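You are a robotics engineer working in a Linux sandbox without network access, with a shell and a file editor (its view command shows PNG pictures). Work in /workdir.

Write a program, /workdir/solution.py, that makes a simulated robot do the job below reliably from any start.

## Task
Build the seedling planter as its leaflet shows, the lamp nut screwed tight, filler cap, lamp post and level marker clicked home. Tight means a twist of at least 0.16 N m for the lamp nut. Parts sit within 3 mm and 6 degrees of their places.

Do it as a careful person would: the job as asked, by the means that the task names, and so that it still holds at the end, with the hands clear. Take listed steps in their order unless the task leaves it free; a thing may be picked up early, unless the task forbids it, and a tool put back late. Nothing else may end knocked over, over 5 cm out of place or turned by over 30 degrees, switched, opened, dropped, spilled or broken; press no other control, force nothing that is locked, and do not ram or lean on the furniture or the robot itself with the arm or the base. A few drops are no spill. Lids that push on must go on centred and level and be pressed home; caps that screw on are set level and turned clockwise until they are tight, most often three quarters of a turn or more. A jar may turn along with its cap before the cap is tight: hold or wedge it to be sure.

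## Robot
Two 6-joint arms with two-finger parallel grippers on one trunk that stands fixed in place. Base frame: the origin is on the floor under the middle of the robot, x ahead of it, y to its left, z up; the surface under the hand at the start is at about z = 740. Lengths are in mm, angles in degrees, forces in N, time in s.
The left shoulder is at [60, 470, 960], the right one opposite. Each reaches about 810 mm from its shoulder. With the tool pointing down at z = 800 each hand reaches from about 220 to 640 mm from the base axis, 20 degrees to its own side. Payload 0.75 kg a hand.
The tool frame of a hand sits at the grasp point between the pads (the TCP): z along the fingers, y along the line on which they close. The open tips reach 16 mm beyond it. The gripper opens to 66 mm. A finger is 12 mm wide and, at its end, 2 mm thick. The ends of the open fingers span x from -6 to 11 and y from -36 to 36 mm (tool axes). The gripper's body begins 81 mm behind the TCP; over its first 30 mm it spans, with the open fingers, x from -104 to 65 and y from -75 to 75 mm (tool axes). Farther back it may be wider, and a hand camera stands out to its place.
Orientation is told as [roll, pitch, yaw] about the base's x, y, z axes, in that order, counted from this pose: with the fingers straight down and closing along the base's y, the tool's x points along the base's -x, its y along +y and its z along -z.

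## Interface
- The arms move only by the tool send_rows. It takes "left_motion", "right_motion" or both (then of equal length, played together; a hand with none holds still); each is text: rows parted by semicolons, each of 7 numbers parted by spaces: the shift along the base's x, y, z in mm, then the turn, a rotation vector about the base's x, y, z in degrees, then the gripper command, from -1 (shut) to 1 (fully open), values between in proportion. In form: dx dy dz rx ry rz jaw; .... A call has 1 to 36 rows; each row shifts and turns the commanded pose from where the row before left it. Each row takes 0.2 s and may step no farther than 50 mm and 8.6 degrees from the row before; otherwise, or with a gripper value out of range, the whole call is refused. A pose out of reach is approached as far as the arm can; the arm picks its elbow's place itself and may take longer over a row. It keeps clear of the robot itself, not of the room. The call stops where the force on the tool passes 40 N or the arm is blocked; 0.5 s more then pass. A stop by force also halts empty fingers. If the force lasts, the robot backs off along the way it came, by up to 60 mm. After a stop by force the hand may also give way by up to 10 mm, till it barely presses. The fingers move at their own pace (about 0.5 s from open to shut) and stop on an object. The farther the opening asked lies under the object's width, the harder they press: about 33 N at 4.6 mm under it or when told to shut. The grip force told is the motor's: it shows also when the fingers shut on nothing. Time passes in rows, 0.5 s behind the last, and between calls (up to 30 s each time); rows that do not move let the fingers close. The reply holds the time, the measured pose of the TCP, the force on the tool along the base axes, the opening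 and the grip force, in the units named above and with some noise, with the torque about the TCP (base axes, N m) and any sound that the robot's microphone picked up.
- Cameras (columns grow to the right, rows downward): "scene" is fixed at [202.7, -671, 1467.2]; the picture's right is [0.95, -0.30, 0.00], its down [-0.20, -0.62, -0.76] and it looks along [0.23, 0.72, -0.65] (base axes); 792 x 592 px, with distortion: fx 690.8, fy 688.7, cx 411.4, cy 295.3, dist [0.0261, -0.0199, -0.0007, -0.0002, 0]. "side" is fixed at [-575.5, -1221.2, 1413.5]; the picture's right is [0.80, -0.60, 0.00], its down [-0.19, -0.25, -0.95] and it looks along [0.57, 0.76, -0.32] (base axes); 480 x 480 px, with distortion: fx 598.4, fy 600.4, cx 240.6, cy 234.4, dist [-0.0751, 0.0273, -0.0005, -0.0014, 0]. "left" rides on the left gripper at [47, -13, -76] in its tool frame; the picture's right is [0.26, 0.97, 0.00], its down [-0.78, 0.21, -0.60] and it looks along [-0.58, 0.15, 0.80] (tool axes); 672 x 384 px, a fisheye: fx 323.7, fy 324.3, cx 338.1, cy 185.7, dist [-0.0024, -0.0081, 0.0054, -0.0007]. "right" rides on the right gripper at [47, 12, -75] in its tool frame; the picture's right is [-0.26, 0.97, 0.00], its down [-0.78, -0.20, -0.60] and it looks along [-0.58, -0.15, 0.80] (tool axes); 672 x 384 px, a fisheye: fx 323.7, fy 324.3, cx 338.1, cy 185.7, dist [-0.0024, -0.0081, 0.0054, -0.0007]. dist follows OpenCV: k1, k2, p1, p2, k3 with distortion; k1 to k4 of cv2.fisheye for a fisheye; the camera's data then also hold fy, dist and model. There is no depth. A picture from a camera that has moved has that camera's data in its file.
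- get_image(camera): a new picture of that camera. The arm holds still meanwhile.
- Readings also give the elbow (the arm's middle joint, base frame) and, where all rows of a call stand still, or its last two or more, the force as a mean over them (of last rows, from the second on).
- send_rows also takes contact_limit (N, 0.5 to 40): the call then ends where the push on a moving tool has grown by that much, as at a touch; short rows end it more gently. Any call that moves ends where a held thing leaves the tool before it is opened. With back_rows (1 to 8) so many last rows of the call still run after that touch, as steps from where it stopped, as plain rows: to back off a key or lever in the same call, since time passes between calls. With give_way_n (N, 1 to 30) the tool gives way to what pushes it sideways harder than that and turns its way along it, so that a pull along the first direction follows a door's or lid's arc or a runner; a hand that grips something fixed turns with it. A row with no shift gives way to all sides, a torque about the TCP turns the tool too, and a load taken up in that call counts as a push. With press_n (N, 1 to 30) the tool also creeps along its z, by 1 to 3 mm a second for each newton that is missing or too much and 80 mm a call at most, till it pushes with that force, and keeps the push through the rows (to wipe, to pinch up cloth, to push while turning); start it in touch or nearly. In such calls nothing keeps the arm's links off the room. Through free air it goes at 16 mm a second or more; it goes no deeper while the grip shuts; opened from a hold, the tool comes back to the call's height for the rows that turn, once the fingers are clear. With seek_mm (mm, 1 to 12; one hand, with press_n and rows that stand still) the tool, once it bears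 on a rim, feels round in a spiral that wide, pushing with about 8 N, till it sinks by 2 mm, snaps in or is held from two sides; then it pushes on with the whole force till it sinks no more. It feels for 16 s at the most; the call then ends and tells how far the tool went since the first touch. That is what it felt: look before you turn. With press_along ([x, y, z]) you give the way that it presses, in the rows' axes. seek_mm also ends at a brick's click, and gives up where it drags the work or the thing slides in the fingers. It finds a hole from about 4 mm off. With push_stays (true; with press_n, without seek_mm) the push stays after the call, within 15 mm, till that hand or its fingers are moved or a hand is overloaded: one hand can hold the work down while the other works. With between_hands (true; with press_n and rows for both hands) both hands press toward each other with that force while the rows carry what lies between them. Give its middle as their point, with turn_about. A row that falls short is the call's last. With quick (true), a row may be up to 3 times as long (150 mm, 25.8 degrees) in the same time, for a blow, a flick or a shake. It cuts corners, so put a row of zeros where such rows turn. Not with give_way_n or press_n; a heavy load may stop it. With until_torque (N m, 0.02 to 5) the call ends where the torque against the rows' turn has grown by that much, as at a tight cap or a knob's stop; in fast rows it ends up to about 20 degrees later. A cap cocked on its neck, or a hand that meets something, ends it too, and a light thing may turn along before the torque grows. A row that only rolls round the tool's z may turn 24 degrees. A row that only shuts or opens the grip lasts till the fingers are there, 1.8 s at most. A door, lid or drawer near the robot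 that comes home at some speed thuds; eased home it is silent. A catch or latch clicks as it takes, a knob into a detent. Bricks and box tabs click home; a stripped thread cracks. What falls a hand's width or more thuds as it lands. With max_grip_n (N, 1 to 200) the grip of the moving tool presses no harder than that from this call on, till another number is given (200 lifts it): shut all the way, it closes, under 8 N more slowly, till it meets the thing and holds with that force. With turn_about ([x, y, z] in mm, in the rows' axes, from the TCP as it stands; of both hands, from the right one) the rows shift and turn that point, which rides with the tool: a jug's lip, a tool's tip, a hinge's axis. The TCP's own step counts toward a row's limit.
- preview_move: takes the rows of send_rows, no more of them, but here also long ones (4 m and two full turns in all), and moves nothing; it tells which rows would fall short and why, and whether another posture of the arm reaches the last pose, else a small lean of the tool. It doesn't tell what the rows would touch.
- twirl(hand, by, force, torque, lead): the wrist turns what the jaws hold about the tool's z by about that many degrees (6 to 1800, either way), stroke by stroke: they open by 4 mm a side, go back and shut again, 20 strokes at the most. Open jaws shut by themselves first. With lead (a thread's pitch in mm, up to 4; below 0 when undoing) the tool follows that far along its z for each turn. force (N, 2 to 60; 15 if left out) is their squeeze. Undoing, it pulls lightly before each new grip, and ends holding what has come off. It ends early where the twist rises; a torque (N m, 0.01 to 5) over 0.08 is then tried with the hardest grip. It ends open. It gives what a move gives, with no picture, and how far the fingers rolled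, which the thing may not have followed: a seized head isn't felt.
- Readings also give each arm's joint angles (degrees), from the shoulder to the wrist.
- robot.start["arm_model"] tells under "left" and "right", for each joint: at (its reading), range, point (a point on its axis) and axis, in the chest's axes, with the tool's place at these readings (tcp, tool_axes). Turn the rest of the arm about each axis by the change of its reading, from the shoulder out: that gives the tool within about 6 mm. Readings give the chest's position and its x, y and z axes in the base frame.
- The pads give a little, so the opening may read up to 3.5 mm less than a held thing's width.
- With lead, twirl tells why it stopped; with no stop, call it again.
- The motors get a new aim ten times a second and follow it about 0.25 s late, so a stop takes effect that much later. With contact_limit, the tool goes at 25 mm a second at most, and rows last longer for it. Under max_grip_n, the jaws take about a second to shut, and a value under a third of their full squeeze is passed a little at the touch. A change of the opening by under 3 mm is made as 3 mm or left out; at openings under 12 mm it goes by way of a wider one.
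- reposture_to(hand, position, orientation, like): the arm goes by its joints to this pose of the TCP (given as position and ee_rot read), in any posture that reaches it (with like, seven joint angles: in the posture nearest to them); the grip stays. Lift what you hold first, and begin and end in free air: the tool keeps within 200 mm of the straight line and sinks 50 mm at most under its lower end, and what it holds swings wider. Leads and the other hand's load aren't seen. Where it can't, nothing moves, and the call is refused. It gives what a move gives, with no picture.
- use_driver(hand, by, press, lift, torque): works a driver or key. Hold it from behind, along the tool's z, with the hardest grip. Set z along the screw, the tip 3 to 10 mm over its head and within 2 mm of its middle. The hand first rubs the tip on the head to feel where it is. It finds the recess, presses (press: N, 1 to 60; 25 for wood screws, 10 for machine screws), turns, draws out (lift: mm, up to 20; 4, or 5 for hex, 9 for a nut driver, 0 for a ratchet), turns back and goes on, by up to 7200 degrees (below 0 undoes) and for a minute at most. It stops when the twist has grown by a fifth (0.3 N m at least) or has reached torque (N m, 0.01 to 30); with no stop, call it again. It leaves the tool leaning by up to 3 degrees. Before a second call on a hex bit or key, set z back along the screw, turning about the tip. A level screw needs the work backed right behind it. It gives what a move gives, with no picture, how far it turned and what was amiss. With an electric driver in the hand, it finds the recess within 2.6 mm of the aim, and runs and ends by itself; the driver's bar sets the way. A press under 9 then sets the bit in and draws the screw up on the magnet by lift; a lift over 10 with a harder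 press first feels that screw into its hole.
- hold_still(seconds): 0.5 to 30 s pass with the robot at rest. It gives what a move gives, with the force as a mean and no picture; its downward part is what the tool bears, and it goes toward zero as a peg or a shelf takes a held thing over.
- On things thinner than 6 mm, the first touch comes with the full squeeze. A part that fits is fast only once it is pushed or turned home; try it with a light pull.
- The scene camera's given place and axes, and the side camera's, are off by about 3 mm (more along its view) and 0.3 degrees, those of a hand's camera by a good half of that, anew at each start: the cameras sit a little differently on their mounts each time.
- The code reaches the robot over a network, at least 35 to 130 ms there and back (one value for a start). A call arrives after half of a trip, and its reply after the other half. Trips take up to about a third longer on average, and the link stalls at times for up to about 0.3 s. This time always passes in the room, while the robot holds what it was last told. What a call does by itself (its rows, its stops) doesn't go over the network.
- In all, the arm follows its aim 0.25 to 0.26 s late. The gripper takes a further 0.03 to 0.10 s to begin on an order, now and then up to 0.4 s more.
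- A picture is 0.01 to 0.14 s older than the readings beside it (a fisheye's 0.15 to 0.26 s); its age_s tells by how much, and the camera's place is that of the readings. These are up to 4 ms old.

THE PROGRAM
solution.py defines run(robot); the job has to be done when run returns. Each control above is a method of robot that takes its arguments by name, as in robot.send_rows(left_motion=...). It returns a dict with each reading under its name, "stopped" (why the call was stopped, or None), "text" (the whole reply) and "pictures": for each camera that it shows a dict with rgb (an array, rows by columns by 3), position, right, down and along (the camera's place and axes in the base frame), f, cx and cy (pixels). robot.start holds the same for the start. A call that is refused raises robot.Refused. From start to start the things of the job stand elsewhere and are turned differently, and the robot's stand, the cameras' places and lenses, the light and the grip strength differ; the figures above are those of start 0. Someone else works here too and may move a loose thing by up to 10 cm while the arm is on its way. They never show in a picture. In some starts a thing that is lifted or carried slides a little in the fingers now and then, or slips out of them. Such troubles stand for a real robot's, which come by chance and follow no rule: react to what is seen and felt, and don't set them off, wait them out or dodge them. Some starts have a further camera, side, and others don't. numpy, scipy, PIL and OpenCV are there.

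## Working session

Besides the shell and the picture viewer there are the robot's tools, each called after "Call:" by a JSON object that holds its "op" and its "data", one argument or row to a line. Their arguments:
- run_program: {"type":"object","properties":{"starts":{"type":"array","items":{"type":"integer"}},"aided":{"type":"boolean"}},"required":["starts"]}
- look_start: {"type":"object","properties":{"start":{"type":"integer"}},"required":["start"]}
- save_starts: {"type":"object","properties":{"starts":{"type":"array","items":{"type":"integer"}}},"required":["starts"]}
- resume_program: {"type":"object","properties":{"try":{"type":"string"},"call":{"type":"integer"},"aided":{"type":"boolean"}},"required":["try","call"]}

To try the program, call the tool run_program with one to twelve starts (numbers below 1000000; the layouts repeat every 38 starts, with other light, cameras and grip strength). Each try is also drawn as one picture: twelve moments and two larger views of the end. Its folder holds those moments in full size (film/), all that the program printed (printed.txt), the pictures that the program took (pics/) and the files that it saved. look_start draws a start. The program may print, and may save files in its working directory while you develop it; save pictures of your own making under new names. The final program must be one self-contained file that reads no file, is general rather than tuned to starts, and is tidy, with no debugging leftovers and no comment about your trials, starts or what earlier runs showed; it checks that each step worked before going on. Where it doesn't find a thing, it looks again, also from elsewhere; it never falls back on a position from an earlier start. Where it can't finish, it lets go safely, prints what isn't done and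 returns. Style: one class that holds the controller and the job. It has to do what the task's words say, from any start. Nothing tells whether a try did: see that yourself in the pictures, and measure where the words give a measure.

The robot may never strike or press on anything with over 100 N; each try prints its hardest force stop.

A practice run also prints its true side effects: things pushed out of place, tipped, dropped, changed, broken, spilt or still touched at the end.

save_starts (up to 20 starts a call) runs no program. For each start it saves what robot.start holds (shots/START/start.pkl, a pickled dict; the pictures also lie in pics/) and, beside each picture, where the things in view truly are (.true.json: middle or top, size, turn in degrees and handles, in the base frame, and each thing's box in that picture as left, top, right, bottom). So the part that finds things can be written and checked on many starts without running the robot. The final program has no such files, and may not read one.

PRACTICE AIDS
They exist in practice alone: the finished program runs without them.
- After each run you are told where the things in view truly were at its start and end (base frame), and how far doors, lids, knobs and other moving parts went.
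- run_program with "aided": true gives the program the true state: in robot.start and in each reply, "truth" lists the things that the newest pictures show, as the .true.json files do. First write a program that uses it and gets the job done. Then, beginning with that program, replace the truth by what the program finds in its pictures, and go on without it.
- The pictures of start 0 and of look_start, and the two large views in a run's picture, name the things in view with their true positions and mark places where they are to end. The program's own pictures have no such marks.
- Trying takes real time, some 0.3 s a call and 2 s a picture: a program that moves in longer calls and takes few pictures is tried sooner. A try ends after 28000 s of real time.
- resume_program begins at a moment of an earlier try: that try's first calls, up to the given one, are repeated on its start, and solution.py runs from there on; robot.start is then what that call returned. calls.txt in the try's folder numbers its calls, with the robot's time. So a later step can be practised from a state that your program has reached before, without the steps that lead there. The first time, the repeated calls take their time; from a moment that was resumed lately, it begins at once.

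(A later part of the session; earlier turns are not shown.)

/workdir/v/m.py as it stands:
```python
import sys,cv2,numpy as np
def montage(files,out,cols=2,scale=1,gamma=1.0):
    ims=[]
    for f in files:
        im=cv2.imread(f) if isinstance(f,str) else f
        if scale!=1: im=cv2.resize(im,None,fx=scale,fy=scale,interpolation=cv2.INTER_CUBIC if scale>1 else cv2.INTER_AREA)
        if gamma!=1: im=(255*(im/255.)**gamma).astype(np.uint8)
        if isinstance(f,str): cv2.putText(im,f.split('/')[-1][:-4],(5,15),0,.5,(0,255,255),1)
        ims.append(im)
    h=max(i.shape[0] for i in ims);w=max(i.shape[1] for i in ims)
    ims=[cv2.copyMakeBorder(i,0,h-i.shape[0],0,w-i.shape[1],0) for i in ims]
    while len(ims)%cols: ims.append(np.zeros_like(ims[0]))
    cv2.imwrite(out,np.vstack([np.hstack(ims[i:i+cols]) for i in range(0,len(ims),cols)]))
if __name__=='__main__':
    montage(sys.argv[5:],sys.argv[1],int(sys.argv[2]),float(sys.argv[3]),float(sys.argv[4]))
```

View /workdir/v/a.png

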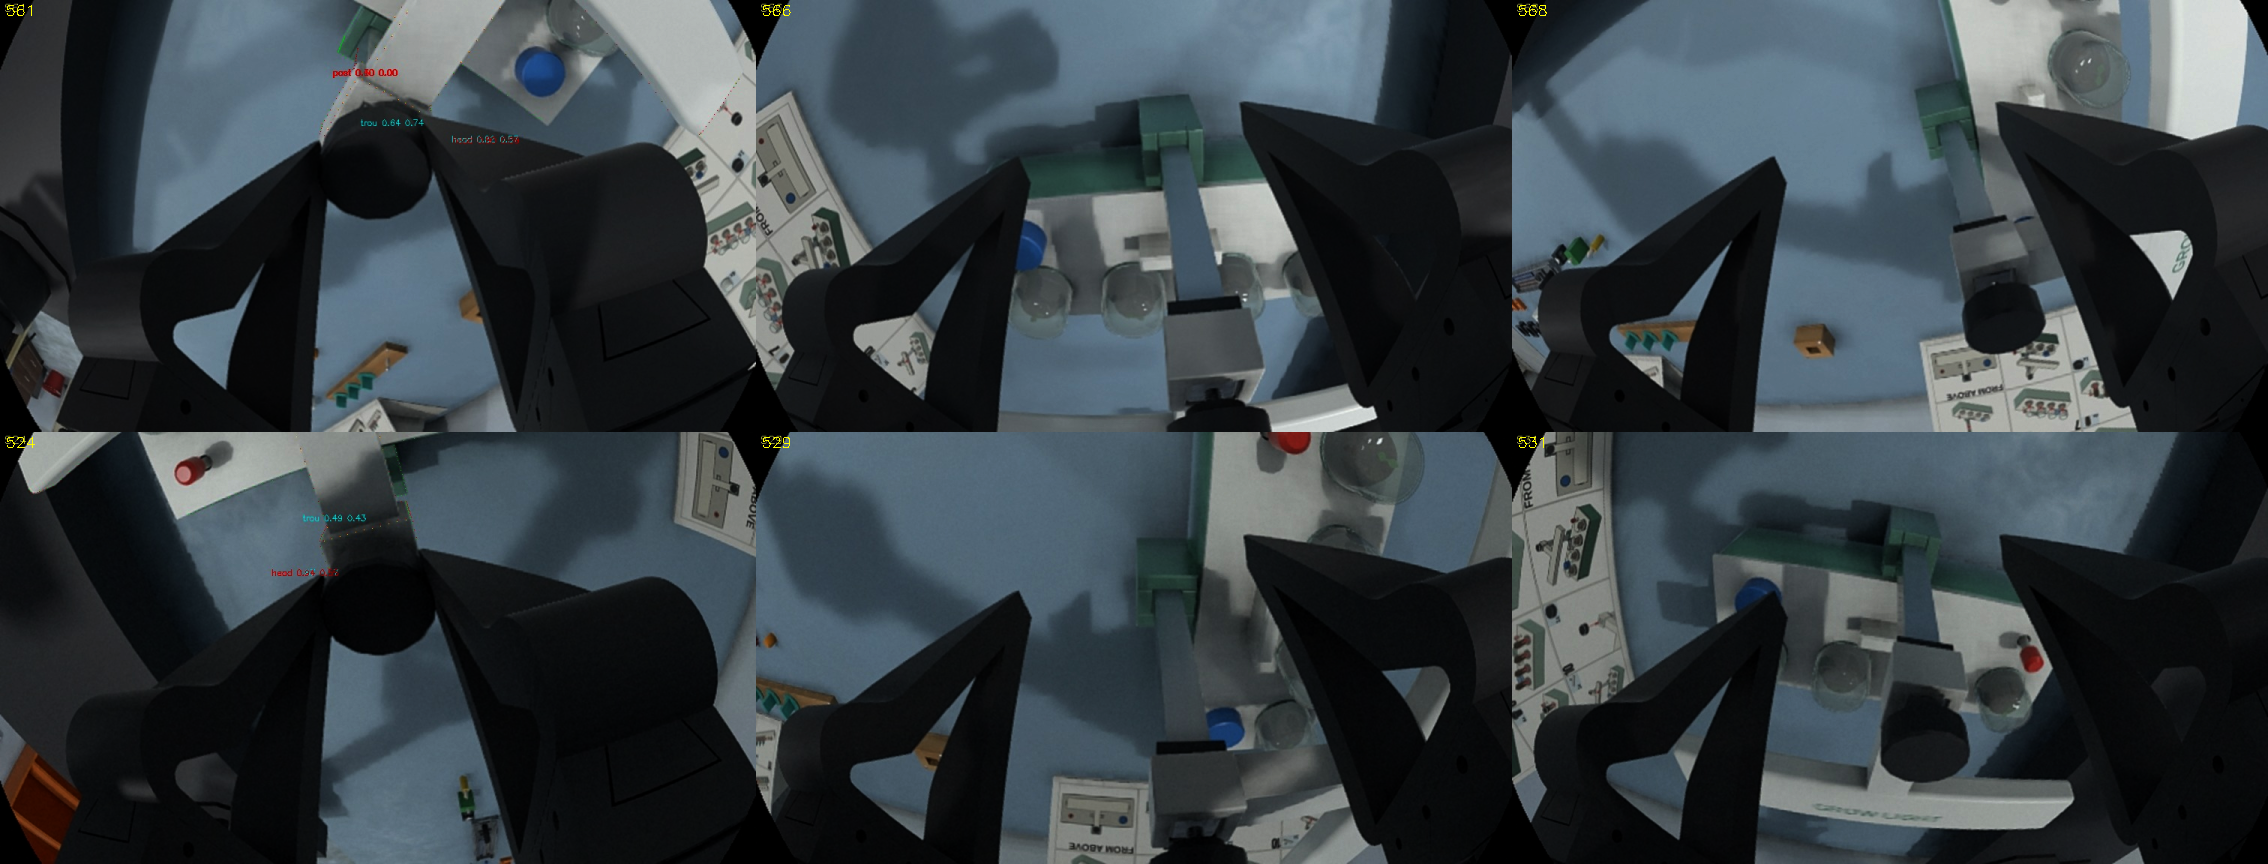

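```bash
cd /workdir && awk '/^#491 PICK/,/^#512/' runs/033_start38/printed.txt | cut -c1-200; a=runs/033_start38/ov; python v/m.py v/a.png 3 0.75 1.6 $a/493.jpg $a/499.jpg $a/501.jpg $a/546.jpg $a/557.jpg $a/572.jpg; awk '/^#544 SET/,/^#587/' runs/033_start38/printed.txt | cut -c1-200; cat v/t25.py
```

```text
#491 PICK post (688.6,-190.1,739.9 y0.2 l0.2) right cost 2.2 tilt 38 [  31.   50.  -42.  -27.   50. -142.]
#492    drive r 12 mv [-26.  -11.    8.1  -8.1  -3.6   8.2] err [-0.01 -0.46  0.56  0.15  0.1  -0.02] tcp [-1.9 -1.1  0.9] 
#493  look r post[0.88/0.42/168] d=[ 0.5 -0.4  0.   0.  -0.1 -0.1]
#494    drive r 4 mv [-1.   5.1 -4.8  0.2 -1.  -0.8] err [ 0.1   0.08 -0.02 -0.21  0.17  0.42] tcp [-0.5  0.3 -0.8] 
#495    drive r 4 mv [-0.7  3.5 -3.8  0.7 -0.2 -1.3] err [ 0.02  0.29 -0.57  0.05  0.09 -0.06] tcp [1.1 1.  0.5] 
#496    drive r 1 mv [-0.1  0.3 -0.1  0.  -0.1 -0.1] err [ 0.07 -0.12  0.03 -0.1  -0.05  0.06] tcp [-0.1  0.7  1.3] 
#497  grip 0 gap 15.1 F 25.1
#498    drive r 5 mv [ 0.  -1.  -5.4  1.8  5.9 -3.1] err [-0.04  0.11  0.19 -0.08 -0.46  0.12] tcp [ 0.8  0.2 -1.8] C F[-3.4, -2.4, -8.7] gap 4.3
#499  look r !post[0.10/0.00/21] d=[ 0.1 -0.   0.3  0.  -0.   0. ]
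#500    drive r 14 mv [ 37.8 -23.4  33.9 -16.9  10.5  42.6] err [ 0.01 -0.02 -0.74 -1.45  0.19  0.09] tcp [4.2 1.3 7.6] 
#501  look r !post[0.00/0.00/21] d=[-0.5 -0.6 -0.1 -0.1  0.1 -0. ] trough[0.51/0.64/35] d=[-0.3 -0.1  0.  -0.  -0.  -0. ] deck[1.00/0.97/33] d=[-0.2 -0.1  0.  -0.  -0.  -0. ]
#502    drive r 5 mv [-4.9 -2.6  5.2  9.1 -7.6 -3.1] err [-0.15 -1.68 -0.53 -0.86  0.05 -0.1 ] tcp [ 3.7 -0.5 20.3] 
#503    drive r 3 mv [ 0.2  1.7  0.5  0.9 -0.   0.1] err [-0.15 -1.19 -0.26 -1.3  -0.18 -0.14] tcp [ 4.5 -0.7 14.9] 
#504    drive r 3 mv [0.2 1.2 0.3 1.3 0.2 0.1] err [-0.07 -1.17 -0.26 -1.52  0.18 -0.28] tcp [ 4.2 -1.6 14.8] 
#505    drive r 3 mv [ 0.1  1.2  0.3  1.5 -0.2  0.3] err [-0.08 -1.23  0.03 -1.68 -0.1  -0.17] tcp [ 4.3 -1.9 14. ] 
#506    drive r 3 mv [ 0.1  1.2 -0.   1.7  0.1  0.2] err [ 0.02 -0.96 -0.4  -1.56  0.13 -0.08] tcp [ 4.  -0.4 13.9] 
#507    drive r 12 mv [ 4.9  5.1 -1.5 -6.7  4.6  5.6] err [-0.33 -2.11 -0.71 -2.07 -0.05  0.09] tcp [ 8.1 -0.3 28. ] C F[-2.8, -15.3, 15.4] gap 4.5
#508  look r !post[0.13/-0.01/23] d=[-0.1 -0.4 -0.2 -0.1  0.  -0. ] trough[0.46/0.72/35] d=[-0.  -0.1  0.  -0.  -0.   0. ] deck[1.00/0.93/33] d=[ 0.  -0.1  0.  -0.  -0.   0. ]
#508  miss post [13.5  2.9 48.   1.4 -2.2 -0. ]
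#509    drive r 2 mv [ 0.3  0.6 -2.   2.6  2.7 -2.5] err [ 0.02 -0.07  0.14 -0.53 -0.22  0.17] tcp [0.9 0.1 1. ] 
#510  look r !post[0.00/-0.02/22] d=[-0.   0.1 -0.1  0.   0.  -0. ] trough[0.57/0.63/37] d=[ 0.1  0.   0.  -0.  -0.   0. ] deck[1.00/0.97/34] d=[ 0.1  0.   0.  -0.  -0.   0. ]
#511    drive r 4 mv [ -1.8   8.6 -14.2   6.3   9.5 -10.1] err [-0.07 -0.91 -0.4  -0.75 -0.14  0.21] tcp [ 2.9  0.3 12.6] 
#512    drive r 3 mv [ 0.1  0.9  0.4  0.8  0.1 -0.2] err [-0.02 -0.87 -0.03 -1.34 -0.42  0.3 ] tcp [ 3.8 -0.1 11.3] 
#544 SET DOWN post (228.1,-68.0,747.8 y-44.0 l88.6)
#545    drive r 25 mv [-43.2  17.9  19.5  89.4   8.6 -43.2] err [-0.1   0.86  0.39 -0.4  -0.22  0.02] tcp [-4.1 -3.8 -7.4] 
#546  look r !post[0.13/0.00/31] d=[-0.5  0.8  0.3  0.1 -0.   0.1]
#547    drive r 4 mv [ 0.1  2.4 -1.2  1.  -1.3 -1.9] err [ 0.2   0.48 -0.22 -0.15  0.49  0.39] tcp [-2.7  0.3 -1.9] C F[-11.0, -6.7, 10.1] gap 4.5
#548  grip 22 gap 22.2 F 0.1
#549    drive r 5 mv [-4.1 -2.4 -2.9 -3.8  5.5  2.3] err [ 0.14 -0.77  0.3   0.01 -0.11  0.18] tcp [0.2 1.  4.2] C F[-4.0, -0.3, -8.2] gap 22.5
#549 PICK post (224.5,-68.4,747.8 y-43.7 l88.6) right cost 3.8 tilt 51 [  25.   45.    9.   47.   69. -145.]
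#550    drive r 1 mv [-0.4 -0.5  0.2 -0.2  0.4 -0.1] err [ 0.04 -0.69  0.23 -0.18  0.11  0.08] tcp [-0.  -0.1  4. ] 
#551  look r post[0.51/0.41/110] d=[-0.3  0.5 -3.3  0.5 -0.  -0. ]
#552    drive r 4 mv [ 2.8  1.4  3.3  3.2 -4.6 -1.6] err [-0.01  0.41  0.04 -0.01  0.3  -0.14] tcp [-2.2 -0.8 -2.1] 
#553    drive r 4 mv [ 1.8  0.8  1.   1.8 -2.6 -0.9] err [ 0.17  0.2  -0.15 -0.03 -0.14  0.04] tcp [-0.2  0.9 -1.3] 
#554    drive r 1 mv [ 0.1  0.   0.3  0.3 -0.2 -0.2] err [ 0.12 -0.   -0.13 -0.21  0.06  0.2 ] tcp [-0.1  0.3  0.1] 
#555  grip 0 gap 15.0 F 24.9
#556    drive r 5 mv [ 0.  -5.6  1.3 -1.2  2.8  3.5] err [ 0.11 -0.42 -0.1  -0.13 -0.12 -0.02] tcp [1.4 1.  2.5] C F[12.6, 7.3, -9.6] gap 15.0
#557  look r post[0.68/0.44/31] d=[-33.1   1.7   3.4   0.4   6.5  -0.6]
#558    drive r 25 mv [ 42.9 -12.8 -21.2 -95.9  -8.8  45.1] err [-0.1   0.01  0.12  0.05 -0.09  0.13] tcp [ 0.5 -0.6 -0.9] 
#559  look r !post[0.36/0.04/39] d=[ 0.3 -1.1 -0.3 -0.1  0.  -0. ] trough[0.57/0.65/94] d=[ 0.1 -0.4  0.  -0.   0.  -0.1] deck[1.00/0.97/59] d=[ 0.1 -0.4  0.  -0.   0.  -0.1]
#560    drive r 4 mv [ -1.4   7.9 -13.2   6.8   7.9 -11.1] err [ 0.   -0.25  0.52  0.02 -0.43  0.23] tcp [-0.6 -0.2 -0.6] 
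#561    drive r 12 mv [ 1.7 -5.8 14.7 -7.7 -9.5 13.7] err [ 0.03  0.13 -0.27 -0.06 -0.01  0.08] tcp [0.3 1.3 0.5] C F[7.5, 19.0, -1.1] gap 15.0
#562  look r post[] d=[-0.  -0.1 -0.  -0.   0.  -0. ] trough[0.46/0.67/93] d=[ 0.1 -0.   0.  -0.  -0.   0. ] deck[1.00/0.96/61] d=[ 0.1 -0.   0.  -0.  -0.   0. ]
#562  miss post [-2.9 -0.3 20.5 -0.3  0.6 -0.2]
#563    drive r 4 mv [-0.   1.6  2.6 -2.  -2.8  3.6] err [ 0.07 -0.14  0.01  0.04 -0.03  0.06] tcp [-0.6  0.5  1.2] C F[1.3, 3.6, 4.0] gap 15.0
#564    drive r 1 mv [ 0.   1.   0.4  1.1 -0.   0. ] err [ 0.05  0.15 -0.42  0.32  0.02 -0.22] tcp [-0.3  1.9  0.4] C F[0.0, 1.6, 3.9] gap 15.0
#565    drive r 1 mv [-0.   0.7  0.8  0.6 -0.   0.2] err [ 0.09 -0.67 -0.4  -1.1  -0.18  0.42] tcp [ 2.4  3.6 10.7] C F[2.8, 11.2, 13.7] gap 15.0
#566    drive r 1 mv [-0.1  1.5  0.8  2.   0.2 -0.4] err [ 0.19 -1.33 -0.83 -1.19  0.34 -0.1 ] tcp [ 3.   5.  19.3] C F[-1.8, 0.4, 15.2] gap 15.0
#567    drive r 1 mv [-0.2  2.1  1.2  2.1 -0.4  0.1] err [ 0.26 -2.15 -0.76 -1.53 -0.06  0.15] tcp [ 3.3  7.5 26.8] C F[-1.3, 9.1, 21.3] gap 15.1
#568    drive r 1 mv [-0.3  3.   1.1  2.4  0.  -0.1] err [ 0.16 -0.45  0.18 -0.58 -0.12  0.38] tcp [-0.1  1.1  4.2] C F[0.8, 4.5, 5.3] gap 15.4
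#569    drive r 1 mv [-0.2  1.3  0.2  1.5  0.1 -0.4] err [ 0.09 -0.51  0.31 -0.7  -0.08  0.12] tcp [0.6 0.1 4.2] C F[0.2, 5.1, 6.4] gap 15.1
#570    drive r 1 mv [-0. -0.  0. -0.  0.  0.] err [ 0.01  0.01  0.09  0.22  0.1  -0.63] tcp [-0.7 -0.8 -0.9] C F[-0.2, 1.1, 3.1] gap 15.1
#571    drive r 7 mv [-0.2 -7.8 -7.1 -2.3  5.2 -6. ] err [-0.04  0.08 -0.27  0.02  0.05 -0.55] tcp [0.7 0.6 0.9] 
#572  look r post[0.55/0.53/33] d=[ 64.2   2.5   5.8   0.7 -21.2   0.4] !trough[0.30/0.45/90] d=[-0.  -0.1 -0.   0.   0.  -0. ] deck[0.84/0.81/60] d=[-0.  -0.1  0.   0.   0.  -0. ]
#573    drive r 11 mv [ -7.5  16.9 -36.5  28.1  27.4 -26.7] err [ 0.02  0.11 -0.44  0.12  0.24 -0.09] tcp [-0.3  0.7  1.1] 
#574    drive r 1 mv [-0.  -0.1  0.4 -0.1 -0.2  0.1] err [ 0.01 -0.04  0.26  0.03 -0.22 -0.17] tcp [-0.2  0.1 -1. ] 
#575    drive r 12 mv [  1.3 -11.5  23.5  -3.  -17.4   8.2] err [ 0.06  0.15 -0.31 -0.12  0.19  0.2 ] tcp [0.2 0.6 0.5] C F[11.6, 20.4, 0.7] gap 15.1
#576  look r post[] d=[ 0.1 -0.1 -0.2 -0.  -0.1 -0. ] !trough[0.26/0.48/61] d=[-0.3 -0.2  0.  -0.  -0.  -0.1] deck[1.00/1.00/53] d=[-0.3 -0.2  0.  -0.  -0.  -0.1]
#576  miss post [-2.9 -1.4 20.8 -0.5  0.4 -0.2]
#577    drive r 4 mv [-0.1  0.8  3.5 -0.4 -4.2  1.5] err [-0.05  0.04 -0.1  -0.07  0.22  0.04] tcp [ 0.6 -0.7  0.2] C F[0.7, 3.7, 5.3] gap 15.1
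#578    drive r 1 mv [0.  1.  0.4 0.7 0.1 0. ] err [-0.   -0.1   0.3  -0.27 -0.2   0.39] tcp [ 0.4 -0.8 -0.3] C F[0.8, 3.9, 3.4] gap 15.1
#579    drive r 1 mv [ 0.   0.9  0.   0.9  0.3 -0.4] err [-0.04 -0.37  0.76 -0.14 -0.15  0.03] tcp [-0.6 -2.7 -0.6] C F[-2.4, -4.0, 1.8] gap 15.1
#580    drive r 1 mv [ 0.   1.2 -0.4  0.7  0.2 -0. ] err [-0.05 -0.03  0.29 -0.01  0.17  0.01] tcp [-0.4 -2.  -1.3] C F[-9.9, -18.4, -3.0] gap 15.1
#581    drive r 1 mv [ 0.   0.8  0.1  0.6 -0.1 -0. ] err [ 0.26 -0.57  0.19 -0.13 -0.12 -0.22] tcp [-1.6  1.4  4.5] C F[-7.6, -11.4, 4.7] gap 15.1
#582    drive r 1 mv [-0.3  1.4  0.2  0.7  0.2  0.2] err [ 0.37 -0.48 -0.27 -0.05  0.22  0.06] tcp [-2.   2.9  5.9] C F[-1.0, 1.8, 6.0] gap 15.1
#583    drive r 1 mv [-0.4  1.3  0.6  0.6 -0.1 -0.1] err [ 0.24 -0.46  0.01 -0.17 -0.04  0.05] tcp [-1.   1.8  4.4] C F[0.4, 5.6, 7.6] gap 15.1
#584    drive r 1 mv [ 0. -0.  0.  0.  0. -0.] err [ 0.04 -0.    0.1  -0.02 -0.08  0.08] tcp [-0.4  0.  -0.5] C F[-0.8, 1.7, 4.4] gap 15.1
#585    drive r 7 mv [-0.2 -6.4 -9.1 -2.7  7.  -3.4] err [-0.06  0.14 -0.44  0.1   0.35 -0.4 ] tcp [0.5 0.1 0.9] 
#586  look r post[0.53/0.67/30] d=[-4.5  0.3  0.6  0.1  1.3  0. ] !trough[0.30/0.36/64] d=[-0.1 -0.   0.  -0.  -0.  -0. ] deck[1.00/0.96/64] d=[-0.1 -0.   0.  -0.  -0.  -0. ]
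#587    drive r 5 mv [  2.   -8.6  19.   -7.2 -15.9  11. ] err [ 0.    0.09 -0.36  0.3   0.46 -0.15] tcp [-0.4  0.1  0.6] 
import sys;sys.path.insert(0,'/workdir')
from devrun import *
class R: start={};Refused=Exception
b=begin(R(),'runs/028_start15/ck_474.pkl');post=b.the('post');b.fixtures.append(obstacle(shape(HOLDER), b.pose(post)))
t=[d for d in b.all('dome') if not d.done][0];h=b.hands[1];ob=b.obstacles(t,post)
for z in (24,29):
  for tilt in (38,-38,45,-45,48,-48,52,-52,58,-58):
    for yaw in range(0,360,15):
        tool=b.pose(t)@grasp((0,0,z),yaw,tilt)
        s=b.strain(h,tool,backed(tool,HOVER),lifted(tool,40))
        if s<np.inf: print(z,tilt,yaw,'%.1f'%s,(b.joints(h,tool)/DEGREE).round(0),'%.1f'%b.grip_room(h,tool,45,True,ob),'%.1f'%b.room(h,tool,hand_balls(63),ob))
print(np.array(R and pickle.load(open('shots/15/start.pkl','rb'))['arm_model']['right']['range']))
PO=pickle.load(open('/workdir/v/poses.pkl','rb'))
for k in range(38): print(k,[tuple(T[:2,3].round().astype(int)) for T in PO[k]['dome'] if T[0,3]>680])
```

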